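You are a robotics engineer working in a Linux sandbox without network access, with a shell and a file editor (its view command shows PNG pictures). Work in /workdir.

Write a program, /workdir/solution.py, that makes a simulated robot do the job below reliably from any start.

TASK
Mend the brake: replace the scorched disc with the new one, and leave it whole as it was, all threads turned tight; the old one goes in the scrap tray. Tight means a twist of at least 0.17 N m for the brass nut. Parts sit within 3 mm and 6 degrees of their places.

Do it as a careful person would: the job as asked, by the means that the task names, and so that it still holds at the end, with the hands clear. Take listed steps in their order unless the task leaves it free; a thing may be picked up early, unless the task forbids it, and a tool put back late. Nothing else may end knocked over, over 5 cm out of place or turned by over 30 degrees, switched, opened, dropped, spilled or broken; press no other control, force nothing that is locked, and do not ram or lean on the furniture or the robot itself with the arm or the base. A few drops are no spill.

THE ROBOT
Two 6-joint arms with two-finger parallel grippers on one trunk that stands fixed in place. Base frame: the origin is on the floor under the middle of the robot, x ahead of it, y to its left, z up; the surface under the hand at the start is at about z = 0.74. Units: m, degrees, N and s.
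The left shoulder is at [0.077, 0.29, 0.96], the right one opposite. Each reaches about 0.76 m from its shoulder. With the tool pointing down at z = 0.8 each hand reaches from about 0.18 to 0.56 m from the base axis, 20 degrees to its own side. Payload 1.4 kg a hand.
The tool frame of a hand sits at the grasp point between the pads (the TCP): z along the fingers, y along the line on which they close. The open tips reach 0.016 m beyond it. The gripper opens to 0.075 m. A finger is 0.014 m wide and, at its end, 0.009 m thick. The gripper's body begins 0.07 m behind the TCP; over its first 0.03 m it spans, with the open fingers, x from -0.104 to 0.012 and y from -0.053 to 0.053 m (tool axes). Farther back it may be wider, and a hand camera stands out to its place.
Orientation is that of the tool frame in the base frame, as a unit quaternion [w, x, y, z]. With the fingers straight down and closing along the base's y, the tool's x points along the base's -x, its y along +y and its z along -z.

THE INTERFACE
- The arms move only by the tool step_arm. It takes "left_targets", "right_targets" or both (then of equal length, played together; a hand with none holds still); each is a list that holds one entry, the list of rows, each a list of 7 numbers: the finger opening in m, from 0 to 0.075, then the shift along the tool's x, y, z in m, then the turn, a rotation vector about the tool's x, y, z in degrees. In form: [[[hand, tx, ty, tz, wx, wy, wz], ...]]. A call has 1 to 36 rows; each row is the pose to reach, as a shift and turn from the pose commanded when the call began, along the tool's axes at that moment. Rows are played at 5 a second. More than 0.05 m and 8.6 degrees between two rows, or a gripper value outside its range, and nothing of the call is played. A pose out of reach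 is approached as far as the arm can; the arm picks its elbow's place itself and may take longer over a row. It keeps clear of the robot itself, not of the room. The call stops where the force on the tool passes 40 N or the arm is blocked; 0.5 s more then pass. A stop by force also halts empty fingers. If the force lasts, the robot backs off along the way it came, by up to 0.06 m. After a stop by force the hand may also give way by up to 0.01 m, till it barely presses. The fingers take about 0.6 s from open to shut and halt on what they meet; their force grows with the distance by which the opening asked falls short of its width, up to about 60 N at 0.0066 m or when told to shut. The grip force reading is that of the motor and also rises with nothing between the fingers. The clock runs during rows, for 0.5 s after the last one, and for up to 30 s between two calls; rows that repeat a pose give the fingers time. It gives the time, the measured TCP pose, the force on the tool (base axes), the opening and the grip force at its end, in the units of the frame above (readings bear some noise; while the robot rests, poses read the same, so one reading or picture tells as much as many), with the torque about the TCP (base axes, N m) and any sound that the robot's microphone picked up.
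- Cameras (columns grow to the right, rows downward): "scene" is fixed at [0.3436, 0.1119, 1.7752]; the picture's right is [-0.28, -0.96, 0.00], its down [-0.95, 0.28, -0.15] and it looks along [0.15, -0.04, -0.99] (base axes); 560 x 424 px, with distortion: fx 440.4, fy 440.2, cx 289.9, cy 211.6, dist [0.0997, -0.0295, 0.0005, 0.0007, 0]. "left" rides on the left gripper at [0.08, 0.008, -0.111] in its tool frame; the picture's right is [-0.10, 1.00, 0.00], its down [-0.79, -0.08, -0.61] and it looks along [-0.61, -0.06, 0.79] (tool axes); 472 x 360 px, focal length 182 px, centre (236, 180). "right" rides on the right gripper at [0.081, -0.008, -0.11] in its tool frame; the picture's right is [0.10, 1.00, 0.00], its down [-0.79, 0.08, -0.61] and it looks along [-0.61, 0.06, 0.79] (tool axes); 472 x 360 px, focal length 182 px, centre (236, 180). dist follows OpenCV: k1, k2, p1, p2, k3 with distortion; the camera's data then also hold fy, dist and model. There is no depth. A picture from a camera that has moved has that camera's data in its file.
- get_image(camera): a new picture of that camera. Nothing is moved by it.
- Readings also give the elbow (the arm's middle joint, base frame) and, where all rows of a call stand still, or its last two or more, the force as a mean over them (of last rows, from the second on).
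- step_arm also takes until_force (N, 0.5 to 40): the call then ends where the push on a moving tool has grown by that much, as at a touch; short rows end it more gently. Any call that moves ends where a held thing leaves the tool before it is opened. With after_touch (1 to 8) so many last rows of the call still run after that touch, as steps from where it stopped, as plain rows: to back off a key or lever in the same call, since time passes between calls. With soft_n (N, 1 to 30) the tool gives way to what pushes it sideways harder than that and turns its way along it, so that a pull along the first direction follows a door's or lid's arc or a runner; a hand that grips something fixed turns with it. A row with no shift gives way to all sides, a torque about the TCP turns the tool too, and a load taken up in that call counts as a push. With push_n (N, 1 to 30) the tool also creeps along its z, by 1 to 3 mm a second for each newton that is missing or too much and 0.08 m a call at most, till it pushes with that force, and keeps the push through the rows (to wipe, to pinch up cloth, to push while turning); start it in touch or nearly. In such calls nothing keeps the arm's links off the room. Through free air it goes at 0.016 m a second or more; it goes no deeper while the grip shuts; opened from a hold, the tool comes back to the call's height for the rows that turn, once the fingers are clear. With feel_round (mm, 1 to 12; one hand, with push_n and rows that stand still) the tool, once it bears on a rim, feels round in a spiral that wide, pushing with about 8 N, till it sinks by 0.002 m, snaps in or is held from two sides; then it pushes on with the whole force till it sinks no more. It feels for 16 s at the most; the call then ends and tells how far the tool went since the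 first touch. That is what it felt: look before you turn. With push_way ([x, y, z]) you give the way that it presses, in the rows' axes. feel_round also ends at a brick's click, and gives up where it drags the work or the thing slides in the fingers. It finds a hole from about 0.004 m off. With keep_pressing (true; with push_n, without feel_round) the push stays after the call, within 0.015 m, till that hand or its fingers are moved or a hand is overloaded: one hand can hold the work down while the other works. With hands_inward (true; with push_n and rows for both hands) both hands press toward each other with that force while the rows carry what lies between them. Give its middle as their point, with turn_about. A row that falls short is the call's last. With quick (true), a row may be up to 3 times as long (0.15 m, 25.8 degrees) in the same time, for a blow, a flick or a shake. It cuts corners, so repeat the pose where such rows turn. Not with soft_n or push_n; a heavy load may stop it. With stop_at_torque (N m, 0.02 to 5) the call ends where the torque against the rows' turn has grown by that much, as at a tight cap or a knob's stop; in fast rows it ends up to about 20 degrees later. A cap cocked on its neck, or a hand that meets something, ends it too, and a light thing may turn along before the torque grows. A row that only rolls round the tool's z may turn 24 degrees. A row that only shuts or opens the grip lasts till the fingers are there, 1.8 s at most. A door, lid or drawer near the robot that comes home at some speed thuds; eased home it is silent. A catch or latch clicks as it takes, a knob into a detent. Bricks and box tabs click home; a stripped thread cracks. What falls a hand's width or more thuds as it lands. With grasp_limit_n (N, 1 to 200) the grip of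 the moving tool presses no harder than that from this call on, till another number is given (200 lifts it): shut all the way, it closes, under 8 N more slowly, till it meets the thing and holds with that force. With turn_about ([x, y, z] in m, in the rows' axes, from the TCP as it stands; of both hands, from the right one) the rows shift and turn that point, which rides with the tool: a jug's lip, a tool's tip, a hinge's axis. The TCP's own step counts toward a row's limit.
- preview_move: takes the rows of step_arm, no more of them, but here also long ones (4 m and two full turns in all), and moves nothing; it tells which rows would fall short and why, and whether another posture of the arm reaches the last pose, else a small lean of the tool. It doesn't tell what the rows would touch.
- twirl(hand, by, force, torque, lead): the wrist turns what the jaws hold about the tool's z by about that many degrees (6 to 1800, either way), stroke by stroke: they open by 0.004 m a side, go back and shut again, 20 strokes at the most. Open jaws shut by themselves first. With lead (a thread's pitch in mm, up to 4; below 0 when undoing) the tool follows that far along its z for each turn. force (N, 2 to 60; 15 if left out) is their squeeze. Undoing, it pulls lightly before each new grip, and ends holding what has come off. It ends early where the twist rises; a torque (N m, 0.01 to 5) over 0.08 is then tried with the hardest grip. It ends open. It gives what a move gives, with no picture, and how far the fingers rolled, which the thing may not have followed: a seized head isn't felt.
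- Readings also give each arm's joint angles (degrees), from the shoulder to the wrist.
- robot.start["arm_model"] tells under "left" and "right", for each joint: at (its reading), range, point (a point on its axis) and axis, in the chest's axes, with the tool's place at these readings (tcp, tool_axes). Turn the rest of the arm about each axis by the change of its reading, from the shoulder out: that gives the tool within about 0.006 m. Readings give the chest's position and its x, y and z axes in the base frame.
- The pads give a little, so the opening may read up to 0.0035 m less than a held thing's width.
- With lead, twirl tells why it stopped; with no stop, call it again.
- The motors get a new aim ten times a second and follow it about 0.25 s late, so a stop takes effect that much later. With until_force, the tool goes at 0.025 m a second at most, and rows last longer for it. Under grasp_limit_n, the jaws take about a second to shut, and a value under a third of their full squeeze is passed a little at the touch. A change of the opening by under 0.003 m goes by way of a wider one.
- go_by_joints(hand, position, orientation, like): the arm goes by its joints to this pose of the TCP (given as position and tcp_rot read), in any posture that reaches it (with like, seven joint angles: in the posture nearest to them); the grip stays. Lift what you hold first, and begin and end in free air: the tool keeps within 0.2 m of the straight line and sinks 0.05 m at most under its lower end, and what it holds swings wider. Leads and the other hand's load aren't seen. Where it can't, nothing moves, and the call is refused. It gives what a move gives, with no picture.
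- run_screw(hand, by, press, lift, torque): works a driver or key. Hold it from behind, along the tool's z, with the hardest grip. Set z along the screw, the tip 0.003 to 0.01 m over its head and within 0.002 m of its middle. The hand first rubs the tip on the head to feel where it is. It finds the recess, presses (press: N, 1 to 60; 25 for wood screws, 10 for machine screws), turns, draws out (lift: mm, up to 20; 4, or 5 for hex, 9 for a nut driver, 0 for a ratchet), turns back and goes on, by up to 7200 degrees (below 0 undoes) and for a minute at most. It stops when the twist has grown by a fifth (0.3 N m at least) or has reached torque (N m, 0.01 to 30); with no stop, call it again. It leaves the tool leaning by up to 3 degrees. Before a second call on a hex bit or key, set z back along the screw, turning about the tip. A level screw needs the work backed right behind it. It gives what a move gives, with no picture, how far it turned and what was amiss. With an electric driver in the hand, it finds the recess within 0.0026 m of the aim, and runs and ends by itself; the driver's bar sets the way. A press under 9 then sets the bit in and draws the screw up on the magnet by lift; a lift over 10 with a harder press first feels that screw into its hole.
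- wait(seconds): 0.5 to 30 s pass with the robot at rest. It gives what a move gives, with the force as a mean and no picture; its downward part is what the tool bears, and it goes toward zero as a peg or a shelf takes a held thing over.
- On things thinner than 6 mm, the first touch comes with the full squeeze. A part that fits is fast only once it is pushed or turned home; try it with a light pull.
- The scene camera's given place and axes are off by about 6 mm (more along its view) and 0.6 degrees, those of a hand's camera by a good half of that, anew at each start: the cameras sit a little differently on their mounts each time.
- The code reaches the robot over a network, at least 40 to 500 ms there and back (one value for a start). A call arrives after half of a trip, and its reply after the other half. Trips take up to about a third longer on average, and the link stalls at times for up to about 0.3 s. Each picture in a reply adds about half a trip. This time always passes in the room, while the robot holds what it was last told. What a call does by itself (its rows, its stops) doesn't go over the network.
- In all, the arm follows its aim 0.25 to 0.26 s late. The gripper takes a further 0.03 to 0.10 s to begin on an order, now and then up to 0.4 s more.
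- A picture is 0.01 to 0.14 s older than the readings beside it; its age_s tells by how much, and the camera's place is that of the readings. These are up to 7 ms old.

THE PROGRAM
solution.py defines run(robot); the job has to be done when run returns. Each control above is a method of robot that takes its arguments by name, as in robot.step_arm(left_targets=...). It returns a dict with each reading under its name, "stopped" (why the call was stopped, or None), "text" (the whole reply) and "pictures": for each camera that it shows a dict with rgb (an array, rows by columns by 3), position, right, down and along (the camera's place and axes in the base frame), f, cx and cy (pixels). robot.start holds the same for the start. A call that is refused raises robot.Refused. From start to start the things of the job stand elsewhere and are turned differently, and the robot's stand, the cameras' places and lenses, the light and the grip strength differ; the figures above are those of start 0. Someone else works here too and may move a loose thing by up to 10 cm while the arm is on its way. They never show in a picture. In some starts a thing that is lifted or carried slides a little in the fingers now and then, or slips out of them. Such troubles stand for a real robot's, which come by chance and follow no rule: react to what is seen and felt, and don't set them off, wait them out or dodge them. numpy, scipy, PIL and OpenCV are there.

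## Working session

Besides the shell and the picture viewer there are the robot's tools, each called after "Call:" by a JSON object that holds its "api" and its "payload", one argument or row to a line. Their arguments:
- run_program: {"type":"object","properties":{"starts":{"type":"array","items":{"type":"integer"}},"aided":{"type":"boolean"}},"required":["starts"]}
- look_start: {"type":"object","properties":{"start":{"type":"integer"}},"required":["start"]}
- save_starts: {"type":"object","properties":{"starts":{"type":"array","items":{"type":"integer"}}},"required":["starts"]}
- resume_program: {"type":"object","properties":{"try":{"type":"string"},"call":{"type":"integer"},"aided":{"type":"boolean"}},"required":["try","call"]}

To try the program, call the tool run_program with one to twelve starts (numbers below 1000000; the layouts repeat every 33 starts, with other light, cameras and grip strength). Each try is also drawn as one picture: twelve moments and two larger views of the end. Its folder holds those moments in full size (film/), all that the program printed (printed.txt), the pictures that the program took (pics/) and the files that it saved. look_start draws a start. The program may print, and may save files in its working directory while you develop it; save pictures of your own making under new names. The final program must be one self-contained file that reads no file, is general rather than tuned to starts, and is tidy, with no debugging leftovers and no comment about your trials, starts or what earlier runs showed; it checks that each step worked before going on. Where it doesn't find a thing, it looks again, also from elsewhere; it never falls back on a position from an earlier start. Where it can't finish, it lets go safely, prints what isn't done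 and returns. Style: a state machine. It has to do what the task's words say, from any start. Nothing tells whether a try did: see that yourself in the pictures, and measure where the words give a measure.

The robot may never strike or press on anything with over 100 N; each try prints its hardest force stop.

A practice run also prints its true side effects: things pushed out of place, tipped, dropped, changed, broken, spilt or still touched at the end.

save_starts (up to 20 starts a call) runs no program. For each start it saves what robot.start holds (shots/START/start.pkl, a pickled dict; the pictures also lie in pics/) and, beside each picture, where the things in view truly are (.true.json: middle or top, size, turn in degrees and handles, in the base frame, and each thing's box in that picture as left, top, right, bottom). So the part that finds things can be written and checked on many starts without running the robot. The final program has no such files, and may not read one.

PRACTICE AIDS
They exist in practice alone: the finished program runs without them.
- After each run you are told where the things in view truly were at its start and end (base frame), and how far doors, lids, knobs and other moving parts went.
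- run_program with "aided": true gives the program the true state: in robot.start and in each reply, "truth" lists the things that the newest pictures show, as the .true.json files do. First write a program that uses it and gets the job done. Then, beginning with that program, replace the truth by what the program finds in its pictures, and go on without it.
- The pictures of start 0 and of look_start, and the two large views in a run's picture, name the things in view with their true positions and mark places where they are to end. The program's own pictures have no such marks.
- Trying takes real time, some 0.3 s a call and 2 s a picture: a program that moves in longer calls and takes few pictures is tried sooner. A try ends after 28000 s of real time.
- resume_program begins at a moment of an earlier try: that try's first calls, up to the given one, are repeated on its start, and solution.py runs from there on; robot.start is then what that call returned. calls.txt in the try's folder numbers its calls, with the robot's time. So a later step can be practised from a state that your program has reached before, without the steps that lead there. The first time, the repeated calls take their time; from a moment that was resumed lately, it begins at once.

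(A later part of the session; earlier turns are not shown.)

```bash
cd /workdir && grep -v "truth $" runs/010_start10/dev.txt | cut -c1-215 | sed 's/ off \[.*//' | awk '$1>=66' | head -150
```

```text
66 turned 2040 t 149.8 p [432.6 122.7 820.1] [-0.1  1.1  0.4  0.2 -0.  -0.9] F [-4.3, 1.6, -0.3] M [0.03, -0.06, -0.07] op 0.0226 22.1 lag [-0.2  1.2 -1.   1.  -0.8  1.5]
68 real 19
68 at t 155.7 p [435.4 127.9 820.6] [ 0.1  0.3  0.3  0.1 -0.3 -0.2] F [-5.4, 2.1, 0.3] M [-0.02, -0.02, 0.04] op 0.045 0.0 lag [ 0.3  1.3 -1.1  0.9  0.3 -0.5]
69    truth N 436 126 804 y140
69 look q 0.63 surprise [ 0.   0.   0.  -0.2 -0.4  0. ] B [453.1 158.3] -0.2
69 trim t 155.7 p [435.5 127.8 820.6] [ 0.1  0.5  0.3  0.1 -0.3 -0.2] F [-5.4, 2.1, 0.3] M [-0.02, -0.02, 0.04] op 0.045 0.0 lag [ 0.3  1.3 -1.1  0.9  0.3 -0.5]
70 grip t 157.9 p [436.  127.6 820.6] [ 0.7  0.3  0.4  0.2 -0.2 -0.3] F [-2.7, 2.1, 0.7] M [-0.07, 0.02, 0.03] op 0.0232 22.7 lag [ 0.3  1.  -0.6  0.5  0.3 -0.4]
71 turned 2240 t 162.0 p [432.7 122.6 820.6] [ 0.1  1.2  0.3  0.3  0.1 -0.9] F [-4.0, 1.7, 0.9] M [-0.01, -0.04, -0.07] op 0.0232 22.7 lag [-0.2  1.  -0.7  0.7 -0.8  1.5]
72 pull t 163.4 p [431.9 122.1 822.7] [-0.7  0.7  2.4  0.3  0.2 -0.2] F [0.6, 0.3, -3.2] M [-0.01, -0.06, -0.07] op 0.0232 22.7 lag [ 0.3 -1.6 -1.1  1.2 -0.7  0.7]
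75 real 25
75 at t 170.2 p [436.1 128.2 820.9] [ 0.8  0.8  0.3  0.3 -0.   0.1] F [-3.4, 1.1, -0.3] M [-0.02, -0.01, 0.04] op 0.045 0.1 lag [ 0.3  1.  -0.7  0.6  0.3 -0.6]
76    truth N 435 126 804 y-21
76 look q 0.60 surprise [ 0.   0.  -0.3  0.  -0.2 -0. ] B [453.  158.5] 0.0
76 trim t 170.2 p [436.1 128.2 820.6] [ 0.7  0.7 -0.   0.3 -0.   0.1] F [-3.4, 1.1, -0.3] M [-0.02, -0.01, 0.04] op 0.045 0.1 lag [ 0.3  1.  -0.7  0.6  0.3 -0.6]
77 grip t 172.5 p [436.5 128.1 820.6] [ 1.1  0.6 -0.   0.3 -0.2 -0.1] F [-1.0, 1.7, 0.1] M [-0.02, 0.02, 0.09] op 0.0229 22.7 lag [ 0.3  1.  -0.7  0.7  0.2 -0.5]
78 turned 2440 t 176.6 p [432.7 121.9 820.2] [ 0.1  0.3 -0.4  0.   0.1 -0.7] F [-5.0, 2.2, 0.1] M [0.02, -0.04, -0.02] op 0.0229 22.9 lag [-0.2  1.  -0.8  0.9 -0.6  1.3]
79 pull t 178.0 p [432.  121.4 823.3] [-0.7 -0.1  2.7  0.1  0.3 -0.2] F [0.0, 1.3, -2.5] M [0.02, -0.04, -0.09] op 0.0229 22.9 lag [ 0.2 -1.7 -0.9  1.1 -0.6  0.7]
82 real 26
82 at t 185.3 p [436.1 128.2 820.5] [ 0.7  0.7 -0.1  0.1 -0.2  0.2] F [-5.4, 3.3, 1.1] M [-0.04, -0.02, 0.06] op 0.0451 0.0 lag [ 0.3  1.1 -0.9  0.8  0.4 -0.6]
83    truth N 435 126 804 y179
83 look q 0.62 surprise [ 0.   0.   0.2  0.2 -0.1 -0. ] B [452.8 158.7] -0.0
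83 trim t 185.3 p [436.1 128.3 820.7] [ 0.9  0.6  0.1  0.1 -0.2  0.2] F [-5.4, 3.3, 1.1] M [-0.04, -0.02, 0.06] op 0.0451 0.0 lag [ 0.3  1.1 -0.9  0.8  0.4 -0.6]
84 grip t 187.6 p [436.3 128.4 821.1] [1.1 0.7 0.5 0.3 0.  0.2] F [-2.9, 2.1, 0.0] M [-0.03, 0.01, 0.04] op 0.0225 22.5 lag [ 0.3  0.9 -0.4  0.3  0.3 -0.6]
85 turned 2640 t 191.6 p [432.2 121.8 820.9] [-0.3  0.1  0.3  0.1 -0.2 -0.9] F [-4.3, 2.1, -0.2] M [0.03, -0.05, -0.05] op 0.0225 22.5 lag [-0.3  1.3 -1.2  1.2 -0.8  1.4]
86 pull t 193.0 p [431.6 121.5 825.6] [-0.9 -0.2  5.  -0.2  0.4 -0.4] F [0.0, 1.2, -2.3] M [-0.02, -0.06, -0.05] op 0.0225 22.4 lag [-0.3 -1.4 -0.8  0.8 -0.3  1. ]
88    truth N 433 125 830 y19 t1
88 look q 0.65 surprise [ 0.   0.   0.6 -1.2  0.8 -0. ] B [453.3 160.6] 0.2
88 CHECKPOINT holding nut
89    truth N 433 125 831 y19 t1
89 look q 0.70 surprise [ 0.   0.   1.  -1.3  0.8 -0. ] B [453.2 160.8] 0.4
89 nut q 0.69 mouth-stud [-2.1  0.1 26. ] tilt 0.6 held [ 0.9 -0.3 31.1]
89 === offset [-1.5 -1.   0. ]
92    truth N 432 128 809 y-60
92 look q 0.69 surprise [ 0.   0.  -0.3  0.1  1.1  0. ] B [455.3 159.7] -0.3
92 nut q 0.67 mouth-stud [-3.1  1.7  2.7] tilt 0.7 held [ 0.8 -0.3 31.4]
93 hover t 203.0 p [428.5 126.5 826.8] [ 0.1  0.8 -0.1  0.1  0.1 -0.1] F [-4.7, 2.7, -0.6] M [-0.01, -0.06, -0.04] op 0.0225 21.9 lag [ 0.4  1.1 -0.8  0.6 -0.6  0.7]
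94    truth N 433 127 809 y-60
94 look q 0.71 surprise [ 0.   0.  -0.4  0.1  0.9  0. ] B [455.2 159.5] -0.4
94 nut q 0.70 mouth-stud [-1.1  0.   2.3] tilt 0.7 held [ 0.6 -0.3 31.7]
95 down t 205.1 p [427.1 126.5 823.2] [-0.9  1.   1.1  0.2  0.3 -0.1] F [2.6, 0.0, 9.1] M [0.01, -0.02, -0.01] op 0.0225 23.1 lag [ 0.3  2.   1.6 -1.2 -0.5  0.7]
96    truth N 432 127 806 y-60
96 look q 0.68 surprise [ 0.   0.   1.1 -0.   0.7 -0. ] B [454.8 159.4] -0.5
96 nut q 0.72 mouth-stud [-2.   0.3 -0.1] tilt 0.5 held [ 0.4 -0.2 31.9]
97 cw t 210.1 p [436.8 128.6 822.2] [-0.4 -1.3 -0.1 -0.4  0.3  0.5] F [-4.4, 1.9, 2.9] M [-0.19, 0.04, 0.07] op 0.0225 22.6 lag [ 0.3  1.8 -0.1  0.6  1.  -1. ]
98    truth N 436 126 804 y-180
98 look q 0.63 surprise [ 0.   0.  -1.4  0.1 -0.4 -0. ] B [453.6 158.7] 0.2
98 nut q 0.68 mouth-stud [-1.6 -1.6 -3.4] tilt 1.3 held [ 0.2 -0.4 31.9]
99 pull t 211.8 p [436.9 129.6 822.5] [-1.3 -0.3 -6.7 -0.4  0.4 -0. ] F [-3.5, 0.8, -8.4] M [-0.07, -0.06, 0.05] op 0.0225 22.7 lag [-0.2 -1.7 -1.5  1.7  1.1 -0.4]
100    truth N 436 126 804 y179
101 ccw t 218.8 p [431.9 121.6 822.5]  F [-5.0, 2.8, -0.4] M [0.04, -0.07, -0.06] op 0.0225 22.2 lag [-0.2  1.2 -0.9  0.4 -1.1  0.7]
102 lift t 220.2 p [433.3 119.2 831.3]  F [0.7, -0.3, -3.4] M [0.05, -0.09, -0.02] op 0.0225 22.8 lag [ 0.3 -1.4 -0.7  0.8 -0.7  0.5]
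103    truth N 435 194 798 y-90 | N 437 123 813 y19 t1
103 === offset [2. 2. 0.]
106    truth N 435 127 811 y-61
106 look q 0.71 surprise [0.  0.  0.7 0.1 0.7 0. ] B [455. 160.] -0.7
106 nut q 0.73 mouth-stud [0.8 0.6 4.3] tilt 0.6 held [ 0.4 -0.2 32.2]
109 hover t 229.9 p [430.1 128.6 827.5] [-0.8 -0.6  0.   0.1  0.1 -0.1] F [-0.6, -0.3, 1.3] M [0.04, 0.06, 0.02] op 0.0225 22.1 lag [-0.4  1.1  0.8 -0.9 -0.6 -0.5]
110    truth N 435 128 810 y-61
110 look q 0.72 surprise [ 0.   0.   0.1  0.   0.5 -0. ] B [455.6 160.6] -0.6
110 nut q 0.75 mouth-stud [0.8 0.9 2.9] tilt 0.6 held [ 0.2 -0.3 32.4]
111 down t 232.0 p [429.2 129.4 823.7] [-2.  -0.4  1.   0.1  0.4 -0. ] F [-1.5, 0.0, 7.7] M [0.0, -0.05, 0.02] op 0.0225 22.3 lag [-0.4  2.   1.5 -1.2 -0.5 -0.6]
112    truth N 434 128 806 y-61
112 look q 0.71 surprise [0.  0.  0.2 0.2 0.5 0. ] B [455.3 161. ] -0.5
112 nut q 0.76 mouth-stud [ 0.1  1.4 -1. ] tilt 0.4 held [ 0.1 -0.3 32.6]
113 cw t 236.9 p [442.  132.6 824. ] [ 0.6 -2.1  1.1 -0.4  0.1  0.3] F [-5.2, 1.3, 2.1] M [-0.07, 0.01, 0.09] op 0.0225 23.2 lag [ 0.2  1.9  0.1  0.6  0.9 -0.8]
114    truth N 441 130 806 y179 t1
114 look q 0.64 surprise [ 0.   0.  -0.9  0.2 -0.7 -0. ] B [453.8 158.9] -0.0
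114 nut q 0.74 mouth-stud [ 3.6  1.8 -1.7] tilt 1.0 held [-0.1 -0.3 32.6]
115 pull t 238.6 p [439.1 133.6 827.5] [ 0.7  2.9 -2.4  0.3  0.1 -0.1] F [5.2, -1.6, -1.4] M [-0.05, -0.03, -0.05] op 0.0225 22.2 lag [ 0.6 -1.5  0.8  0.8  0.3  0.9]
116    truth N 438 131 809 y179
116 === offset [4. 0. 0.]
119    truth N 437 124 813 y-61 t1
119 look q 0.70 surprise [ 0.   0.   0.7 -0.   0.5 -0. ] B [455.1 160.5] -0.5
119 nut q 0.75 mouth-stud [ 3.2 -2.7  6.2] tilt 0.8 held [ 0.1 -0.3 32.7]
122 hover t 249.7 p [429.9 127.6 826.8] [-2.8 -0.  -1.2  0.1  0.4 -0.1] F [-0.1, -0.7, -0.4] M [0.0, -0.01, 0.03] op 0.0225 22.3 lag [-0.4  1.2  0.4  0.7 -0.5 -0.5]
123    truth N 434 127 809 y-61
123 look q 0.71 surprise [ 0.   0.  -0.1 -0.   0.5 -0. ] B [455.3 160.8] -0.6
123 nut q 0.76 mouth-stud [ 1.2 -0.3  1.5] tilt 0.4 held [-0.1 -0.3 32.9]
124 down t 251.8 p [430.8 127.3 822.1] [-1.7 -0.6 -1.   0.1  0.4 -0.1] F [-0.2, -0.8, 5.0] M [0.08, 0.13, 0.02] op 0.0225 22.0 lag [-0.4  1.8  1.4 -0.8  0.7 -0.6]
125    truth N 435 193 798 y-90 | N 435 126 804 y-62
125 look q 0.72 surprise [ 0.   0.  -0.  -0.1  0.6 -0. ] B [455.3 161. ] -0.7
125 nut q 0.79 mouth-stud [ 2.1 -0.7 -3.3] tilt 0.5 held [-0.1 -0.2 33.1]
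126 cw t 256.8 p [437.  129.9 821.5] [-6.4 -3.2 -1.9 -0.7  1.1  0.7] F [-5.4, 1.7, 1.6] M [0.0, 0.12, 0.07] op 0.0225 22.3 lag [-0.   2.1 -1.1  0.8  1.6 -1.5]
127    truth N 435 126 804 y179
127 look q 0.63 surprise [ 0.   0.  -0.8 -0.1 -0.7  0. ] B [454.  159.7] -0.2
127 nut q 0.66 mouth-stud [-2.2 -2.5 -4.4] tilt 1.8 held [-0.4 -0.3 33.1]
128 pull t 258.4 p [437.  129.  822.5] [-1.7 -2.9 -7.8 -0.8  1.   0.5] F [2.0, 0.0, -7.4] M [-0.11, 0.08, 0.06] op 0.0225 22.9 lag [ 0.3 -2.2 -0.8  1.3  1.7 -0.9]
130 ccw t 265.5 p [433.9 119.4 825.3]  F [-5.2, 3.1, -1.2] M [0.0, -0.07, -0.04] op 0.0225 22.4 lag [-0.3  1.4 -0.8  0.8 -0.9  0.4]
131 lift t 266.9 p [432.9 119.2 832.8]  F [-0.8, -0.5, -2.8] M [-0.01, -0.03, 0.07] op 0.0225 22.4 lag [-0.2 -1.1 -0.9  0.9 -0.5 -0.6]
132    truth N 436 122 815 y18 t2
132 === offset [0. 5. 0.]
135    truth N 433 131 814 y-62 t1
135 look q 0.72 surprise [ 0.   0.   0.7 -0.1  0.5 -0. ] B [455.4 160.9] -0.6
135 nut q 0.74 mouth-stud [-0.2  4.   6.1] tilt 0.9 held [-0.  -0.3 33.2]
138 hover t 276.8 p [429.2 133.2 828.7] [ 0.6  0.1  0.2  0.1 -0.2  0.1] F [0.9, -0.4, 1.4] M [0.0, 0.09, 0.03] op 0.0225 23.0 lag [ 0.3  1.1  0.9 -0.7  0.4 -0.6]
139    truth N 434 133 811 y-62 t1
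139 look q 0.71 surprise [ 0.   0.   0.1 -0.   0.6 -0. ] B [455.  160.1] -0.9
139 nut q 0.74 mouth-stud [1.2 5.7 3.2] tilt 0.5 held [-0.  -0.4 33.3]
140 down t 278.9 p [426.2 133.7 823.6] [-1.9  1.2  0.   0.2  0.4  0. ] F [0.1, 0.6, 6.3] M [-0.01, 0.04, 0.05] op 0.0225 22.0 lag [ 0.3  2.   1.3 -1.  -0.5 -0.5]
141    truth N 431 134 806 y-62 t1
141 look q 0.69 surprise [0.  0.  0.9 0.1 0.4 0. ] B [454.7 159.6] -1.2
141 nut q 0.80 mouth-stud [-1.7  6.7 -1.1] tilt 0.6 held [-0.  -0.4 33.3]
142 cw t 283.9 p [436.1 139.8 817.3] [-2.6  3.  -6.2  0.7  1.   0.7] F [-4.9, 2.1, 0.3] M [-0.08, -0.04, 0.06] op 0.0225 22.8 lag [ 0.4  1.  -0.3  0.6  0.2 -1.2]
143    truth N 436 137 799 y178 t2
143 look q 0.66 surprise [ 0.   0.  -2.   0.2 -0.8 -0. ] B [452.8 158.6] -0.1
143 nut q 0.61 mouth-stud [ -2.1   9.3 -10.2] tilt 1.0 held [-0.6 -0.4 33.4]
144 pull t 285.7 p [437.6 131.4 830. ] [-0.1  0.6 -0.5  0.1  0.1  0.2] F [0.3, 0.5, -3.4] M [0.06, -0.04, -0.06] op 0.0225 22.2 lag [ 0.3 -1.2 -0.8  0.7 -0.6  0.4]
145    truth N 436 130 812 y178 t2
145 === offset [0. 0. 0.]
148    truth N 435 122 812 y18 t2
148 look q 0.68 surprise [ 0.  -0.   1.8 -1.1 -0.1  0. ] B [453.3 160. ] 0.1
148 nut q 0.78 mouth-stud [ 0.1 -1.8  4.7] tilt 0.2 held [-0.2 -0.3 33.4]
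149 hover t 296.7 p [432.  118.7 828.4] [ 0.2 -0.6 -0.2 -0.1  0.1  0.2] F [-0.7, -0.5, 0.0] M [0.01, 0.06, 0.0] op 0.0225 22.0 lag [-0.3  0.9  1.1 -0.9 -0.5 -0.7]
150    truth N 435 122 810 y18 t2
150 look q 0.67 surprise [ 0.  -0.  -0.3 -0.9 -0.4  0. ] B [453.7 160.8] 0.3
150 nut q 0.77 mouth-stud [-0.4 -1.4  2.4] tilt 0.3 held [-0.2 -0.3 33.4]
151 down t 298.8 p [430.1 120.5 823.9] [-2.3  0.4  0.3  0.2  0.2 -0.1] F [-0.4, -1.8, 6.2] M [0.07, 0.04, 0.05] op 0.0225 23.1 lag [-0.4  2.2  1.  -0.9  0.6 -0.6]
152    truth N 433 123 806 y18 t1
152 look q 0.67 surprise [ 0.   0.   0.2 -1.2 -0.2  0. ] B [453.8 161.3] 0.5
152 nut q 0.75 mouth-stud [-2.4  0.  -1.5] tilt 0.3 held [-0.2 -0.4 33.4]
153 cw t 306.0 p [436.2 129.4 821.9] [-2.7 -3.6 -1.8 -1.   0.7  0.8] F [-5.2, 0.5, 0.9] M [0.0, 0.21, 0.08] op 0.0225 22.3 lag [ 0.2  1.9 -0.6  1.   1.7 -1.4]
154    truth P 455 159 788 y-91 | N 494 159 798 y-91 | N 436 193 798 y-91 | N 435 126 804 y178 | B 455 159 767 y-91
154 look q 0.62 surprise [ 0.   0.  -1.3  0.1 -0.3 -0. ] B [453.5 159.2] -0.5
154 nut q 0.73 mouth-stud [-2.2 -2.5 -4.8] tilt 0.9 held [-0.3 -0.5 33.4]
155 pull t 307.7 p [435.9 129.  822.4] [-2.2 -2.3 -8.2 -0.7  0.5  0.2] F [0.8, -0.1, -8.3] M [-0.14, 0.0, 0.02] op 0.0225 22.8 lag [ 0.2 -1.8 -1.7  2.1  1.4 -0.8]
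157 CHECKPOINT started
160 look q 0.66 surprise [ 0.   0.   1.  -0.6  0.1 -0. ] B [453.1 161.3] -0.1
162 grip t 318.8 p [433.2 124.8 818.4] [ 0.4  0.4 -1.7  0.1 -0.2  0.3] F [0.8, -1.9, 3.2] M [0.06, 0.04, -0.04] op 0.0226 28.1 lag [-0.3  1.   0.6 -0.4  0.4  0.2]
163 turned 399 yaw -123.0 t 322.9 p [435.  127.1 818.4]  F [-4.3, 0.3, -1.1] M [-0.19, 0.04, 0.05] op 0.0226 28.9 lag [ 0.3  1.  -1.   1.3  1.7 -1.4]
166    truth N 435 126 803 y-21
166 look q 0.69 surprise [ 0.  -0.   0.1 -0.7  0.3 -0. ] B [453.2 161.1] -0.2
167 grip t 330.8 p [432.5 123.5 821.2] [-0.2 -0.6  1.7 -0.3 -0.   0.5] F [-3.5, 1.1, -0.4] M [0.06, 0.06, -0.01] op 0.0227 28.4 lag [-0.3  1.2 -0.8  0.4 -0.4  0.2]
168 turned 598 yaw -123.1 t 334.9 p [435.3 127.6 820.3]  F [-5.5, 3.2, -0.2] M [-0.16, -0.13, 0.08] op 0.0227 28.9 lag [ 0.3  1.2 -0.7  0.8  1.4 -1.4]
171    truth N 435 126 803 y138
171 look q 0.68 surprise [ 0.   0.   0.4 -0.6  0.3 -0. ] B [453.1 161.7] -0.1
172 grip t 342.8 p [432.6 123.4 819.5] [-0.2 -1.4  0.5 -0.2  0.2  0.1] F [-4.3, 1.3, 1.3] M [-0.04, -0.1, -0.05] op 0.0226 29.1 lag [-0.3  1.  -0.6  0.4 -0.4  0.4]
173 turned 797 yaw -123.2 t 346.9 p [435.4 128.  818.7]  F [-4.6, 2.3, 0.3] M [-0.11, -0.03, 0.09] op 0.0226 28.6 lag [ 0.2  1.  -0.6  0.8  1.3 -1.4]
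176    truth N 435 126 802 y-62
176 look q 0.67 surprise [ 0.   0.  -0.2 -0.5  0.1 -0. ] B [453.3 161.6] -0.2
177 grip t 354.8 p [432.9 124.3 819. ] [ 0.  -0.3  0.6 -0.2  0.2  0.1] F [-3.2, 1.0, 0.7] M [0.02, -0.03, -0.07] op 0.0228 29.3 lag [-0.2  1.1 -0.7  0.5 -0.4  0.5]
178 turned 996 yaw -123.1 t 358.9 p [435.1 127.2 818.3]  F [-5.1, 0.9, -0.7] M [0.0, 0.17, 0.04] op 0.0228 29.3 lag [ 0.3  1.3 -1.1  1.3  1.7 -1.4]
181    truth N 435 126 802 y98
181 look q 0.68 surprise [ 0.   0.   0.  -0.4  0.2 -0. ] B [453.  161.6] -0.0
182 grip t 366.6 p [432.5 124.3 818.5] [-0.1 -0.4  0.6 -0.   0.1  0.2] F [-3.0, 2.1, 0.5] M [0.05, 0.02, -0.08] op 0.0227 28.8 lag [-0.3  1.1 -0.6  0.4 -0.5  0.4]
183 turned 1195 yaw -123.4 t 370.7 p [435.1 127.3 817.7]  F [-5.2, 0.9, 0.4] M [-0.13, -0.05, 0.06] op 0.0227 28.5 lag [ 0.3  0.9 -0.4  0.6  1.8 -1. ]
186    truth N 435 126 801 y-101
186 look q 0.67 surprise [ 0.  -0.  -0.3 -0.3  0.3 -0. ] B [453.  161.6] -0.1
187 grip t 378.7 p [432.6 124.7 817.3] [-0.1  0.   0.  -0.1  0.4  0.4] F [-4.4, 1.2, 0.8] M [-0.02, -0.04, -0.03] op 0.0229 28.9 lag [-0.2  0.9 -0.5  0.2 -0.4  0.2]
188 turned 1395 yaw -123.3 t 382.7 p [435.1 126.8 816.6]  F [-4.5, 1.5, -0.4] M [-0.12, -0.02, 0.08] op 0.0229 29.1 lag [ 0.2  1.3 -1.3  1.6  1.7 -1.2]
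191    truth N 435 126 801 y60
```

```bash
cd /workdir && f() { grep -v "truth $" runs/010_start$1/dev.txt | sed 's/ off \[.*//; s/ M \[[^]]*\]//; s/ lag .*//' | cut -c1-170 | awk -v a=$2 -v b=$3 '$1>=a && $1<=b' | grep -v -E "real|trim"; }; f 23 1 45; echo; grep -E "truth .*B|sweep|CHECK|pull|>>" runs/010_start7/dev.txt | cut -c1-170 | sed 's/ F .*//'
```

```text
1 view t 3.7 p [522.3 122.  877.5] [-1.1 -0.1  0.3  0.3  0.   0.2] F [-8.0, 3.5, -2.7] op 0.075 0.1
2    truth D 475 -17 744 y-156 | P 555 110 788 y-90 | N 594 110 798 y-90 | N 536 144 798 y-90 | N 536 76 798 y-90 | B 555 110 767 y-90 | T 582 -203 754 y-82
2 look q 0.71 surprise [-0.4  2.5  0.7  1.5  1.1  0. ] B [555. 110.] 0.0
3 view t 8.5 p [544.1 118.9 858.5] [-0.8  0.4  1.2  0.3 -0.2 -0.1] F [-8.5, 2.0, -1.1] op 0.075 0.0
4 look q 0.64 surprise [ 0.6  0.3 -0.3  0.7  0.   0. ] B [555. 110.] 0.0
5 view t 14.9 p [541.  111.3 859. ] [-0.9  0.8  1.7 -0.5  0.1 -0.2] F [-8.8, 4.2, -0.1] op 0.075 0.1
6 look q 0.69 surprise [-0.5 -0.7  0.  -1.   0.2 -0. ] B [555. 110.] 0.0
7 view t 19.5 p [544.9 112.5 844.8] [-3.1 -0.2 -7.7  0.5  1.   0. ] F [5.3, -2.2, -0.4] op 0.075 0.1
8 look q 0.66 surprise [-1.4  0.7 -1.3  0.1  0.2  0.1] B [555. 110.] 0.0
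8 sweep 16 -100.52256509860861 49.47743490139139
9 above t 25.7 p [538.3  80.9 842.1] [ 2.   0.3  3.3 -0.1 -0.3  0.1] F [-5.8, 2.6, -1.1] op 0.0445 0.1
10 look q 0.68 surprise [ 0.   0.  -1.   0.5 -0.6 -0. ] B [554.7 109.3] -0.2
11 at t 29.2 p [537.8  80.1 818.2] [ 1.9  0.2  1.4 -0.  -0.1  0.1] F [1.2, -0.1, 1.8] op 0.0445 0.2
12 look q 0.65 surprise [ 0.   0.  -0.1  0.5 -0.7 -0. ] B [553.7 108.9] 0.0
16 grip t 37.2 p [534.4  80.7 811.2] [-0.6  1.3 -5.6  0.3  0.3 -0.1] F [-1.0, 1.9, 0.5] op 0.0228 36.1
17 turned 40 t 40.3 p [531.3  80.9 808.8] [-0.8  2.  -8.1  0.2  0.5 -2.3] F [5.4, -1.2, 9.4] op 0.0228 35.7
20 at t 45.8 p [532.4  80.9 815.1] [-2.6  1.5 -1.7  0.4  0.4 -0.1] F [-9.3, 3.1, 0.4] op 0.0444 0.0
21    truth N 594 109 798 y-90 | N 536 143 798 y-90 | N 535 76 798 y-60
21 look q 0.67 surprise [ 0.   0.   0.2  0.3 -0.6 -0. ] B [553.8 110. ] -0.2
23 grip t 50.5 p [535.1  80.4 816.4] [ 0.1 -0.2 -0.4  0.1 -0.1 -0.2] F [-8.9, 2.9, -0.4] op 0.0229 25.1
24 turned 190 t 54.2 p [531.7  73.2 816.7] [ 0.4  0.2 -0.1 -0.1  0.1 -0.4] F [-8.1, 5.4, -0.7] op 0.0229 25.0
26 at t 60.3 p [515.2 110.4 812. ] [-19.9  29.7  -4.8   4.9   6.    3.7] F [-4.6, 5.8, 0.9] op 0.0451 0.1
27    truth P 563 94 788 y-129 | N 593 69 798 y-129 | N 569 132 798 y-129 | N 527 80 799 y59 | B 563 94 767 y-129
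27 look q 0.10 surprise [ 0.   0.   1.8  1.  -1.7 -0. ] B [554.4 107.1] -1.7
31 grip t 69.1 p [554.7  55.6 816.7] [ 20.  -22.7  -0.1  -3.2  -6.   -3.4] F [-5.1, 7.4, 6.0] op 0.0107 5.3
32    >> step_arm stopped in row 1 (left hand): the held thing left the tool; the commanded pose is now the measured one
32 turned 340 t 70.6 p [567.6   2.6 826.9] [  36.6  -68.    10.1   11.4  -20.1 -155.7] F [0.9, -0.7, 0.1] op 0.0 39.6
34 at t 77.3 p [534.5  79.8 819.6] [-0.2  1.5  2.8  0.5 -0.  -0.8] F [-4.2, 1.5, 0.8] op 0.0448 0.0
35    truth P 585 40 788 y-139 | N 610 11 798 y-139 | N 598 77 798 y-139 | N 547 33 799 y36 | B 585 40 767 y-139
35 look q 0.09 surprise [ 0.  -0.   4.6 -0.1 -0.   0. ] B [556.7 102.9] -1.5
39 grip t 86.3 p [542.   73.3 818.4] [ 4.9 -0.6  1.6 -0.4 -1.   0.2] F [3.0, -1.5, -1.2] op 0.0 32.8
40 turned 490 t 90.0 p [530.3  68.2 815.9] [-3.1  2.  -0.9 -0.1  0.5 -0.5] F [-8.0, 4.6, 0.6] op 0.0 33.7
42 at t 96.2 p [534.6  79.1 814.8] [-2.6  5.2 -2.   0.3  0.6  0.5] F [-8.6, 2.9, 0.5] op 0.0445 0.3
43 look q 0.11 surprise [ 0.   0.   5.1 -0.5 -0.8  0. ] B [556.1  97.9] -2.1

2    truth D 431 -27 744 y50 | P 505 110 788 y-90 | N 544 110 798 y-90 | N 485 144 798 y-90 | N 485 76 798 y-90 | B 505 110 767 y-90 | T 528 -162 754 y162
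8 sweep 12 -126.96208862372151 73.03791137627849
71 pull t 236.7 p [482.6  72.8 823.4] [-1.7  0.8  3.1  0.2  0.6  0. ]
78 pull t 258.4 p [483.4  72.7 824.8] [-0.9  0.8  4.2  0.2  0.3  0. ]
85 pull t 280.1 p [483.7  72.5 822.4] [-0.8  0.6  1.8  0.2  0.3  0.2]
92 pull t 301.7 p [483.3  72.5 825.4] [-1.   0.8  4.8  0.1  0.4  0.1]
99 pull t 324.1 p [484.4  72.4 825.5] [-0.1  0.7  4.9  0.2  0.   0.1]
104 CHECKPOINT holding nut
111 CHECKPOINT parked
111 sweep 12 -119.31585551187932 80.68414448812068
151    truth N 485 144 802 y66 | B 505 110 767 y-89
174 pull t 573.8 p [482.2 140.6 822.4] [-0.7  0.4  2.1  0.   0.2 -0.1]
181 pull t 595.7 p [482.8 140.5 825. ] [-0.2  0.4  4.4  0.2  0.3 -0.1]
189 pull t 619.8 p [479.2 141.4 820.9] [-3.6  1.3  0.3  0.4  1.  -0. ]
196 pull t 642.3 p [482.6 140.4 825.2] [-0.1  0.4  4.6 -0.   0.1 -0.1]
203 pull t 665.0 p [482.3 140.9 825.6] [-0.5  0.5  5.   0.   0.2  0.1]
208 CHECKPOINT holding nut
215 CHECKPOINT parked
215 sweep 24 -80.92583602800534 39.07416397199467
263    truth P 505 111 788 y-90 | N 544 110 801 y66 | B 505 110 767 y-90
269    truth P 505 111 788 y-89 | N 544 110 801 y-174 | B 505 110 767 y-89
295    truth N 544 110 802 y-58 | B 505 110 767 y-90
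308    truth P 505 110 788 y-89 | N 544 110 803 y-178 | B 505 110 767 y-89
313    truth P 505 110 788 y-90 | N 544 110 803 y-59 | B 505 110 767 y-90
326 pull t 985.5 p [538.5 105.8 820.1] [-0.9 -1.4 -0.6 -0.5  0.2 -0.1]
333 pull t 1002.7 p [538.9 105.5 824.6] [-0.5 -1.5  3.7 -0.4  0.2 -0.1]
337    truth P 505 110 788 y-89 | N 545 110 804 y56 | B 505 110 767 y-89
343 pull t 1024.0 p [538.4 106.9 823.6] [-1.5  0.   2.6 -0.   0.4  0.1]
352 pull t 1044.1 p [536.1 104.7 820. ] [-3.3 -2.3 -1.  -0.5  0.5 -0.4]
362 pull t 1065.7 p [538.  106.1 819.2] [-1.3 -1.6 -1.8 -0.5  0.   0.1]
372 pull t 1087.7 p [539.  106.9 820.8] [-0.3 -0.3 -0.2 -0.2 -0.2  0.2]
381 pull t 1108.4 p [539.8 106.2 823.8] [ 0.4 -0.6  2.8 -0.3  0.   0.1]
391 pull t 1130.1 p [537.7 106.9 822.7] [-2.1 -0.2  1.8  0.   0.7 -0.1]
396 CHECKPOINT holding nut
403 CHECKPOINT parked
416 CHECKPOINT holding plate
435 CHECKPOINT open
```

```bash
cd /workdir && grep -v "truth $" runs/010_start10/dev.txt | cut -c1-215 | sed 's/ off \[.*//' | awk '$1>=203' | grep -v look
```

```text
203 turned 1993 yaw -123.8 t 432.8 p [435.1 127.8 814.7]  F [-4.5, 1.2, 7.9] M [-0.23, -0.01, 0.05] op 0.0229 28.6 lag [ 0.3  2.7  1.2  0.2  1.3 -0.6]
206    truth N 435 126 799 y-178
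207 grip t 440.3 p [432.7 125.  816.7] [ 0.2  0.1  0.1 -0.1  0.2  0.2] F [-3.7, 1.5, -0.2] M [0.08, 0.06, -0.08] op 0.0225 29.0 lag [-0.2  1.  -0.6  0.4 -0.4  0.5]
208 turned 2193 yaw -123.5 t 451.2 p [434.4 126.8 814.9]  F [-2.7, 0.1, 7.8] M [-0.09, 0.14, 0.09] op 0.0226 29.0 lag [ 0.2  3.1  0.7  0.9  1.5 -1. ]
211    truth N 435 126 798 y-18
212 grip t 458.6 p [432.2 124.  817.5] [-0.1 -1.1  0.9 -0.   0.2  0.1] F [-2.8, 0.8, 0.6] M [0.0, -0.11, -0.04] op 0.0232 29.3 lag [-0.3  1.  -0.6  0.5 -0.5  0.4]
213    >> step_arm stopped in row 5 (left hand): the torque grew by the amount asked; the commanded pose is now the measured one
213 turned 2218 yaw 50.6 t 460.8 p [432.3 125.7 817.5]  F [-0.6, 0.9, 2.5] M [0.03, -0.01, -0.23] op 0.0232 29.5 lag [0. 0. 0. 0. 0. 0.]
214    truth N 435 126 798 y-43
214 CHECKPOINT seated
215 tighten 1.5 t 462.3 p [431.  124.4 815.9] [-0.  -1.3 -0.7 -0.1 -0.1 -0.1] F [3.5, -1.6, 13.7] M [0.06, 0.16, 0.03] op 0.0232 29.4 lag [ 0.2  3.2  2.9 -0.5  1.2 -2.1]
217 tighten 3.0 t 463.8 p [431.3 125.2 816.3] [ 0.3 -0.5 -0.3 -0.3 -0.3 -0.3] F [3.0, -2.6, 11.7] M [0.15, 0.15, 0.15] op 0.0232 28.8 lag [-0.3  2.3  2.6 -0.3  0.  -3.3]
219 tighten 4.5 t 465.4 p [431.3 125.2 815.2] [ 0.3 -0.6 -1.4 -0.1  0.3 -2. ] F [-3.9, 1.0, 12.3] M [0.09, -0.05, 0.17] op 0.0232 29.3 lag [-0.3  4.   1.7 -1.1  0.1 -3.1]
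220    truth N 435 126 798 y-44
221 tighten 6.0 t 466.9 p [431.1 124.5 815.7] [ 0.1 -1.2 -0.9 -0.3 -0.1 -3.3] F [3.8, -1.8, 10.7] M [0.11, 0.1, 0.19] op 0.0232 28.9 lag [ 0.3  2.1  2.9 -0.6  0.1 -3.4]
223 tighten 7.5 t 468.5 p [430.8 124.6 815.5] [-0.2 -1.1 -1.1 -0.4 -0.4 -4.8] F [4.7, -2.4, 11.7] M [0.15, 0.13, 0.18] op 0.0232 30.2 lag [ 0.2  2.3  2.4 -0.   0.1 -3.4]
224    truth N 435 126 798 y-45
225 tighten 9.0 t 470.0 p [431.1 125.3 814.6] [ 0.1 -0.4 -2.  -0.3 -0.  -6.3] F [-3.2, 0.9, 11.7] M [0.13, 0.0, 0.17] op 0.0232 29.5 lag [-0.2  4.2  1.2  0.3  0.1 -3.2]
227 tighten 10.5 t 471.6 p [430.7 124.5 815.1] [-0.3 -1.3 -1.5 -0.4 -0.3 -7.5] F [3.0, -1.5, 10.9] M [0.13, 0.14, 0.14] op 0.0232 29.8 lag [ 0.2  2.2  2.5 -0.1  0.1 -3.6]
228    truth N 435 126 798 y-46
229 tighten 12.0 t 473.1 p [431.5 125.4 815.4] [ 0.5 -0.4 -1.2 -0.4 -0.3 -9.1] F [0.3, -2.0, 7.3] M [0.12, 0.13, 0.16] op 0.0232 29.6 lag [-0.2  2.2  1.  -0.2  0.  -3.4]
231 tighten 13.5 t 474.7 p [431.3 124.7 815.4] [  0.3  -1.   -1.3  -0.4  -0.3 -10.8] F [0.7, -0.5, 6.7] M [0.1, 0.16, 0.15] op 0.0232 28.8 lag [ 0.3  2.1  1.1 -0.2  0.1 -3.4]
233 tighten 15.0 t 476.3 p [430.7 124.8 814.9] [ -0.3  -0.9  -1.7  -0.4  -0.7 -12.5] F [2.5, -1.9, 10.2] M [0.14, 0.16, 0.14] op 0.0232 28.5 lag [ 0.2  2.5  2.   0.7 -0.  -3.2]
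234    truth N 435 126 798 y-47
235 tighten 16.5 t 477.8 p [430.9 125.7 814. ] [ -0.1  -0.1  -2.6  -0.3  -0.  -13.9] F [-2.0, -0.8, 11.0] M [0.13, 0.06, 0.16] op 0.0233 29.1 lag [-0.2  4.1  1.2  1.2  0.  -3.2]
237 tighten 18.0 t 479.4 p [430.7 124.8 814.4] [ -0.3  -1.   -2.2  -0.4  -0.3 -15. ] F [2.1, -1.1, 9.4] M [0.1, 0.14, 0.15] op 0.0233 28.8 lag [ 0.2  2.1  2.5  0.1 -0.1 -3.7]
239 tighten 19.5 t 480.9 p [431.4 125.9 814.6] [  0.4   0.2  -2.   -0.4  -0.3 -16.3] F [-0.1, -0.9, 5.2] M [0.13, 0.06, 0.2] op 0.0232 28.2 lag [-0.2  2.   1.   0.7 -0.1 -3.7]
241 tighten 21.0 t 482.4 p [431.3 125.1 814.8] [  0.3  -0.7  -1.8  -0.5  -0.3 -17.7] F [-0.4, 0.3, 6.2] M [0.11, 0.11, 0.24] op 0.0232 27.8 lag [ 0.3  2.   1.1 -0.1 -0.  -3.9]
242    truth N 435 126 798 y-48
243 tighten 22.5 t 484.0 p [431.  125.2 814.4] [ -0.   -0.5  -2.2  -0.4  -0.2 -19.4] F [2.8, -1.7, 8.8] M [0.12, 0.11, 0.24] op 0.0232 28.0 lag [ 0.3  2.   2.8 -0.1 -0.  -3.7]
```

```bash
cd /workdir && grep -E "truth .*B|sweep|CHECK|pull|>>|down|over|boss|lift" runs/010_start14/dev.txt | cut -c1-190 | sed 's/ M \[.*//'; echo; grep -v "truth $" runs/010_start5/dev.txt | sed 's/ off \[.*//; s/ M \[[^]]*\]//; s/ lag .*//' | cut -c1-170 | awk '$1>=64 && $1<=165' | grep -v -E "real|trim|look"
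```

```text
2    truth D 423 61 744 y-16 | P 405 160 788 y-90 | N 444 160 798 y-90 | N 386 194 798 y-90 | N 386 126 798 y-90 | B 405 160 767 y-90 | T 401 -108 754 y-148
8 sweep 12 -128.19431063132518 71.8056893686748
73 pull t 157.8 p [381.8 122.7 824.2] [-1.3  1.4  3.9  0.2  0.3 -0. ] F [-0.5, 0.4, -3.2]
80 pull t 172.1 p [381.1 121.9 824.8] [-1.8  0.6  4.2  0.2  0.5 -0.1] F [-0.4, 0.9, -2.2]
87 pull t 186.5 p [382.6 121.6 825.7] [-0.4  0.6  5.1 -0.1  0.1 -0.3] F [-0.1, -0.1, -3.1]
89 CHECKPOINT holding nut
90 over t 192.5 p [309.3 272.3 787.1] [-2.4  1.9 -2.6  0.   0.7 -0.3] F [0.1, -0.4, 0.3]
92 down t 194.8 p [312.5 270.9 768.8] [ 0.8  0.6 -0.8  0.3  0.1  0. ] F [-0.7, 2.0, 8.8]
96 CHECKPOINT parked
96 sweep 12 -117.51111381047593 82.48888618952407
162 pull t 344.0 p [380.7 191.9 826.5] [-2.1  1.5  6.3  0.1  0.2 -0.1] F [-0.6, 0.6, -2.5]
164 CHECKPOINT holding nut
165 over t 349.9 p [311.5 325.4 787.8] [-0.1  0.7 -1.5  0.2  0.7  0.2] F [0.6, -0.4, 1.0]
167 down t 352.2 p [311.  325.5 769.5] [-0.7  0.8  0.2 -0.1 -0.   0.2] F [-1.0, -0.9, 8.9]
171 CHECKPOINT parked
171 sweep 12 -119.83918165343388 80.16081834656612
198    truth P 406 158 788 y-80 | N 445 165 800 y-178 | B 406 157 767 y-80
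204    truth N 445 164 801 y23 | B 407 158 767 y-80
239 pull t 502.1 p [442.4 162.5 824.5] [ 0.4  1.3  4.3  0.1  0.4 -0. ] F [-0.1, 0.6, -2.9]
246 pull t 516.8 p [441.1 162.4 824.9] [-0.7  0.5  4.3  0.1  0.4 -0.2] F [0.2, -0.1, -1.9]
253 pull t 531.8 p [442.2 160.8 826.6] [ 0.1 -0.4  6.  -0.2  0.6 -0.2] F [-0.1, 0.5, -2.4]
255 CHECKPOINT holding nut
256 over t 537.7 p [309.7 379.2 786.2] [-2.1  0.1 -3.4 -0.3  0.6  0. ] F [1.3, -0.3, 1.3]
258 down t 539.8 p [310.  379.2 763.9] [-1.8  0.2 -5.7 -0.1  0.5 -0. ] F [0.2, 0.7, 2.0]
262 CHECKPOINT parked
265 boss t 548.7 p [402.4 160.4 803.9] [ 0.4  0.8 -0.2  0.1 -0.1  0.1] F [-0.2, -0.4, 2.4]
269 lift t 552.6 p [402.9 158.8 813.2] [ 0.9 -0.7  9.1 -0.2 -0.1 -0. ] F [1.4, 0.1, -3.9]
271 lift t 555.1 p [400.3 160.6 846.1] [-1.7  1.  41.9  0.2  0.3 -0.1] F [1.4, -0.2, -3.4]
272 CHECKPOINT holding plate
273 over t 558.5 p [419.7 323.4 783.4] [-2.   3.6 -1.7  0.2  0.5  0.3] F [0.1, 0.2, 0.7]
275 down t 560.8 p [422.2 318.2 764.6] [ 0.5 -1.6 -0.5  0.1 -0.3 -0.2] F [1.5, 1.0, 4.4]
291 CHECKPOINT open

64    truth N 436 176 803 y-55
65 grip t 163.5 p [435.5 179.5 819.6] [ 0.7  0.7 -0.1  0.4  0.1 -0.2] F [-2.0, 1.8, 0.6] op 0.0226 24.3
66 turned 2040 t 167.9 p [433.1 171.8 820. ] [ 0.4 -0.7  0.3  0.1 -0.3 -0.6] F [-5.6, 0.7, -0.1] op 0.0226 24.1
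68 at t 174.1 p [435.3 180.1 820. ] [ 0.6  1.4 -0.3  0.4 -0.2  0. ] F [-4.6, 2.8, 0.2] op 0.045 0.2
69    truth N 436 176 804 y144
70 grip t 177.0 p [435.3 180.  820. ] [ 0.3  1.7 -0.3  0.4 -0.2 -0.2] F [-3.7, 1.6, 0.4] op 0.0231 24.6
71 turned 2240 t 181.4 p [433.1 171.6 819.8] [ 0.1 -0.5 -0.4  0.  -0.2 -0.5] F [-4.0, 0.9, -0.1] op 0.0231 24.4
72 pull t 183.1 p [431.5 172.1 824.3] [-1.5 -0.   4.   0.3  0.4  0.2] F [-0.3, -1.0, -2.9] op 0.0231 24.5
75 at t 190.6 p [435.8 179.9 819.5] [ 0.8  1.6 -1.1  0.4 -0.1 -0.2] F [-4.1, 2.7, -0.1] op 0.0447 0.0
76    truth N 436 243 798 y-90 | N 436 176 804 y-16
77 grip t 193.3 p [435.8 179.8 820.8] [ 0.9  1.3  0.2  0.4  0.1 -0.4] F [-3.9, 1.5, 1.2] op 0.023 23.9
78 turned 2440 t 197.7 p [432.8 171.9 821.1] [-0.  -0.4  0.5 -0.1 -0.2 -0.2] F [-3.6, 0.2, 0.3] op 0.023 24.4
79 pull t 199.4 p [433.  172.7 826.7] [0.2 0.4 6.1 0.  0.1 0.3] F [0.7, -0.4, -2.2] op 0.023 24.4
81    truth N 435 176 834 y-176 t1
81 CHECKPOINT holding nut
82 nut q 0.59 mouth-stud [ 1.7  7.8 35.4] tilt 0.5 held [ 0.1 -0.3 31.3]
82 === offset [0. 0. 0.]
85    truth N 433 171 806 y103 t1
85 nut q 0.64 mouth-stud [ 0.3 -3.  13.9] tilt 1.4 held [-0.4 -0.2 31.4]
88 hover t 215.4 p [428.2 171.7 836.7] [ 0.6 -2.  10.  -0.2 -0.7 -0.3] F [-5.3, 0.9, 12.2] op 0.023 24.1
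89    truth N 434 171 806 y103 t1
89 nut q 0.63 mouth-stud [-1.6 -1.  23. ] tilt 1.4 held [-0.5 -0.3 31.6]
90 down t 220.4 p [444.6 169.3 835.2] [14.4 -3.2 13.4 -0.6 -3.2  0.2] F [-4.1, 0.4, 18.0] op 0.023 23.8
91    truth N 448 169 802 y102 t19
91 nut q 0.35 mouth-stud [16.6 -4.1 13.6] tilt 3.7 held [-0.8 -1.  31.4]
92 cw t 226.2 p [450.2 164.1 831.9] [  8.8 -14.2  10.3  -2.9  -1.2   0.5] F [-5.7, -1.0, 13.1] op 0.0226 24.3
93    truth N 450 159 799 y-17 t21
93 nut q 0.32 mouth-stud [ 10.  -17.6   8.5] tilt 3.1 held [-1.5 -0.6 31.4]
94 pull t 228.7 p [449.8 162.6 833.1] [  8.7 -17.4   4.6  -3.3  -2.   -0.8] F [2.4, -5.5, 5.2] op 0.0226 24.0
95    truth N 450 159 799 y-18 t21
95 === offset [2. 0. 0.]
98    truth N 443 159 798 y102 t21
98 nut q 0.33 mouth-stud [ 10.8 -19.7  14.8] tilt 4.0 held [-2.1 -0.8 31.3]
101 hover t 242.5 p [440.  164.8 834. ] [  7.8 -15.3   7.9  -3.5  -1.8  -0.1] F [-0.1, -11.3, 5.8] op 0.0226 24.0
102    truth N 436 244 798 y-90 | N 444 159 796 y102 t21
102 nut q 0.33 mouth-stud [  9.3 -21.3  14.4] tilt 4.6 held [-2.2 -0.9 31.1]
103 down t 247.7 p [440.7 165.8 835.4] [  7.1 -18.7  14.4  -3.5  -2.2  -0.3] F [0.6, -14.2, 14.1] op 0.0226 24.5
104 nut q 0.35 mouth-stud [  9.1 -20.4  13.7] tilt 4.9 held [-2.1 -0.8 31. ]
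105 cw t 253.7 p [426.9 183.5 835.7] [-20.5  -7.2  14.8  -1.9   4.6  -1.2] F [-6.5, -9.3, 14.3] op 0.0226 24.3
106    truth N 423 170 795 y-20 t16
106 nut q 0.14 mouth-stud [-22.1  -5.4  15. ] tilt 5.6 held [-1.6 -1.9 31.1]
107 pull t 256.3 p [426.9 181.7 837.8] [-19.8  -5.9   9.7  -1.9   4.4  -1.5] F [-4.0, -10.8, 12.5] op 0.0226 24.1
108 === offset [0. 2. 0.]
111    truth N 420 211 799 y94 t58
111 nut q 0.23 mouth-stud [-34.9  35.8  16.3] tilt 8.0 held [-1.5 -2.5 31.1]
114    >> step_arm stops so far: 1, the hardest at 43 N | stopped in row 3 (left hand): the force on the tool passed its limit at 43 N (the readings are from after the st
114 hover t 271.9 p [404.  209.9 841.4] [-32.1  27.3  15.3   5.7   7.4  -0.4] F [-0.9, 0.5, 5.2] op 0.0225 23.8
115    truth N 421 211 799 y94 t58
115 nut q 0.22 mouth-stud [-40.3  35.3  18.3] tilt 8.7 held [-1.8 -2.5 31. ]
116    >> step_arm stops so far: 1, the hardest at 43 N
116 down t 279.6 p [404.4 207.4 840.6] [-36.1  27.9  19.6   5.8   8.6  -0. ] F [-9.9, 8.2, 19.9] op 0.0226 24.5
117    truth N 421 210 799 y95 t58
117 nut q 0.24 mouth-stud [-40.9  34.1  18.2] tilt 9.8 held [-2.  -2.  31.1]
118    >> step_arm stops so far: 1, the hardest at 43 N
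118 cw t 285.5 p [406.5 226.6 845.3] [-48.7  43.6  24.3  11.5  10.4   4.9] F [-8.9, 7.4, 18.8] op 0.0227 24.7
119    truth N 402 217 805 y-11 t67
119 nut q 0.21 mouth-stud [-51.6  51.2  26.3] tilt 16.1 held [-1.6 -1.3 31. ]
120    >> step_arm stops so far: 1, the hardest at 43 N
120 pull t 288.4 p [406.5 226.1 848.9] [-46.4  45.5  20.9  11.4  10.3   4.6] F [-1.4, 6.4, 17.7] op 0.0227 24.6
121 === offset [-3.5  0.   0. ]
122    >> step_arm stops so far: 1, the hardest at 43 N
123    >> step_arm stops so far: 1, the hardest at 43 N
124    truth N 437 182 801 y96 t70
124 nut q 0.23 mouth-stud [-19.4   3.5  19.2] tilt 2.9 held [-1.4 -1.3 31. ]
125    >> step_arm stops so far: 1, the hardest at 43 N
126    >> step_arm stops so far: 1, the hardest at 43 N
127    >> step_arm stops so far: 2, the hardest at 43 N | stopped in row 3 (left hand): the force on the tool passed its limit at 41 N (the readings are from after the st
127 hover t 302.5 p [422.1 181.4 843.1] [-14.4   3.8  17.    1.4   3.4  -0.3] F [-2.0, 1.2, 6.9] op 0.0225 23.7
128 nut q 0.23 mouth-stud [-19.2   3.8  17.3] tilt 3.3 held [-1.3 -1.5 31. ]
129    >> step_arm stops so far: 2, the hardest at 43 N
129 down t 307.6 p [422.1 182.  839.3] [-13.9   3.7  18.2   1.4   3.4  -0.2] F [-2.0, -1.4, 23.4] op 0.0225 24.8
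130 nut q 0.23 mouth-stud [-17.4   5.2  14.9] tilt 3.5 held [-1.2 -1.4 31. ]
131    >> step_arm stops so far: 2, the hardest at 43 N
131 cw t 313.4 p [407.  203.7 842.1] [-39.7  21.5  21.    6.4   8.8   3.4] F [-10.4, 4.9, 19.4] op 0.0225 23.9
132    truth N 401 193 806 y-21 t77
132 nut q 0.22 mouth-stud [-47.1  25.9  26.4] tilt 11.9 held [-2.3 -1.6 31. ]
133    >> step_arm stops so far: 2, the hardest at 43 N
133 pull t 316.4 p [406.9 204.9 848.9] [-42.4  23.1  21.    6.2   9.1   3. ] F [-8.4, 2.6, 19.7] op 0.0225 23.6
134 === offset [ 0.  -3.5  0. ]
135    >> step_arm stops so far: 2, the hardest at 43 N
136    >> step_arm stops so far: 2, the hardest at 43 N
137    truth P 456 210 788 y-90 | N 436 243 798 y-90 | N 438 177 802 y96 t71 | B 456 210 767 y-90
137 nut q 0.31 mouth-stud [-14.5   3.3  25.2] tilt 2.7 held [-1.4 -1.7 31. ]
138    >> step_arm stops so far: 2, the hardest at 43 N
139    >> step_arm stops so far: 3, the hardest at 43 N | stopped in row 3 (left hand): the force on the tool passed its limit at 42 N (the readings are from after the st
140    >> step_arm stops so far: 3, the hardest at 43 N
140 hover t 330.9 p [422.1 176.  848.3] [-13.5   5.7  22.2   1.8   3.   -0.2] F [-2.1, -0.3, 21.1] op 0.023 24.1
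141    truth N 495 210 798 y-89 | N 436 243 798 y-89 | N 438 177 801 y96 t70
141 nut q 0.29 mouth-stud [-15.1   3.1  26. ] tilt 3.1 held [-1.3 -1.9 31. ]
142    >> step_arm stops so far: 3, the hardest at 43 N
142 down t 336.5 p [421.2 176.  844.4] [-14.4   5.7  23.3   1.9   3.5  -0.1] F [-9.6, 2.0, 36.4] op 0.023 24.6
143 nut q 0.28 mouth-stud [-12.5   3.5  21.5] tilt 3.6 held [-1.2 -1.9 31. ]
144    >> step_arm stops so far: 4, the hardest at 43 N | stopped in row 6 (left hand): the force on the tool passed its limit at 42 N (the readings are from after the st
144 cw t 339.3 p [417.7 177.4 851.9] [-27.1   3.4  30.8   4.9   1.3  99. ] F [-1.2, 0.0, 5.3] op 0.0229 24.2
145    truth N 433 172 802 y78 t71
145 nut q 0.23 mouth-stud [-16.3   2.1  26.3] tilt 4.4 held [-1.4 -1.4 31. ]
146    >> step_arm stops so far: 4, the hardest at 43 N
146 pull t 344.9 p [408.2 198.4 851.8] [-35.4  19.8  23.7   5.3   7.5   6.8] F [-9.9, 2.8, 19.2] op 0.0229 24.5
147    truth N 404 185 805 y-17 t73
147 === offset [0. 0. 0.]
148    >> step_arm stops so far: 4, the hardest at 43 N
149    >> step_arm stops so far: 4, the hardest at 43 N
150    truth P 455 209 789 y-89 t2 | N 494 209 800 y-89 t2 | N 435 242 800 y-89 t2 | N 446 190 805 y172 t87 | B 455 209 767 y-89 t2
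150 nut q 0.24 mouth-stud [10.1  6.  28.8] tilt 2.4 held [-2.3 -0.9 31. ]
151    >> step_arm stops so far: 4, the hardest at 43 N
152    >> step_arm stops so far: 4, the hardest at 43 N
153    >> step_arm stops so far: 5, the hardest at 43 N | stopped in row 3 (left hand): the force on the tool passed its limit at 42 N (the readings are from after the st
153 hover t 361.4 p [440.8 170.4 851.7] [ 9.   2.8 25.9  1.4 -2.  -1. ] F [-0.7, 3.1, 9.4] op 0.023 24.8
154    truth P 456 210 788 y-89 | N 495 210 798 y-89 | N 436 243 798 y-89 | N 447 189 808 y169 t93 | B 456 210 767 y-89
154 nut q 0.27 mouth-stud [ 8.9  5.5 32.9] tilt 2.9 held [-3.2 -0.4 31. ]
155    >> step_arm stops so far: 5, the hardest at 43 N
155 down t 367.4 p [439.9 170.2 852.9] [ 6.9  4.8 32.3  0.9 -1.7 -0.7] F [-2.6, 4.5, 26.2] op 0.023 23.9
156    truth P 453 206 791 y-89 t5 | N 492 205 802 y-89 t5 | N 433 238 802 y-89 t5 | N 445 186 805 y169 t92 | B 454 207 769 y-89 t5
156 nut q 0.23 mouth-stud [10.3  2.7 29.6] tilt 2.5 held [-3.1 -0.7 30.9]
157    >> step_arm stops so far: 5, the hardest at 43 N
157 cw t 375.4 p [415.1 196.4 854.7] [-22.9  11.5  34.1   3.4   5.4   3.3] F [-9.5, 2.1, 28.2] op 0.0227 23.5
158    truth P 456 210 788 y-89 | N 495 210 798 y-89 | N 436 243 798 y-89 | N 410 185 807 y-26 t90 | B 456 210 767 y-89
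158 nut q 0.25 mouth-stud [-25.9  12.   31.9] tilt 7.1 held [-3.6 -0.8 30.9]
159    >> step_arm stops so far: 5, the hardest at 43 N
159 pull t 378.0 p [415.4 196.5 854.7] [-23.6  11.   27.2   3.3   5.3   2.9] F [-4.6, 0.8, 24.7] op 0.0227 23.5
161    >> step_arm stops so far: 5, the hardest at 43 N
161 CHECKPOINT started
162    >> step_arm stops so far: 5, the hardest at 43 N
163    >> step_arm stops so far: 5, the hardest at 43 N
164    truth P 446 203 788 y-60 | N 480 223 798 y-60 | N 412 222 798 y-60 | N 356 207 753 y-83 t180 | B 446 203 767 y-60
165    >> step_arm stops so far: 5, the hardest at 43 N
```

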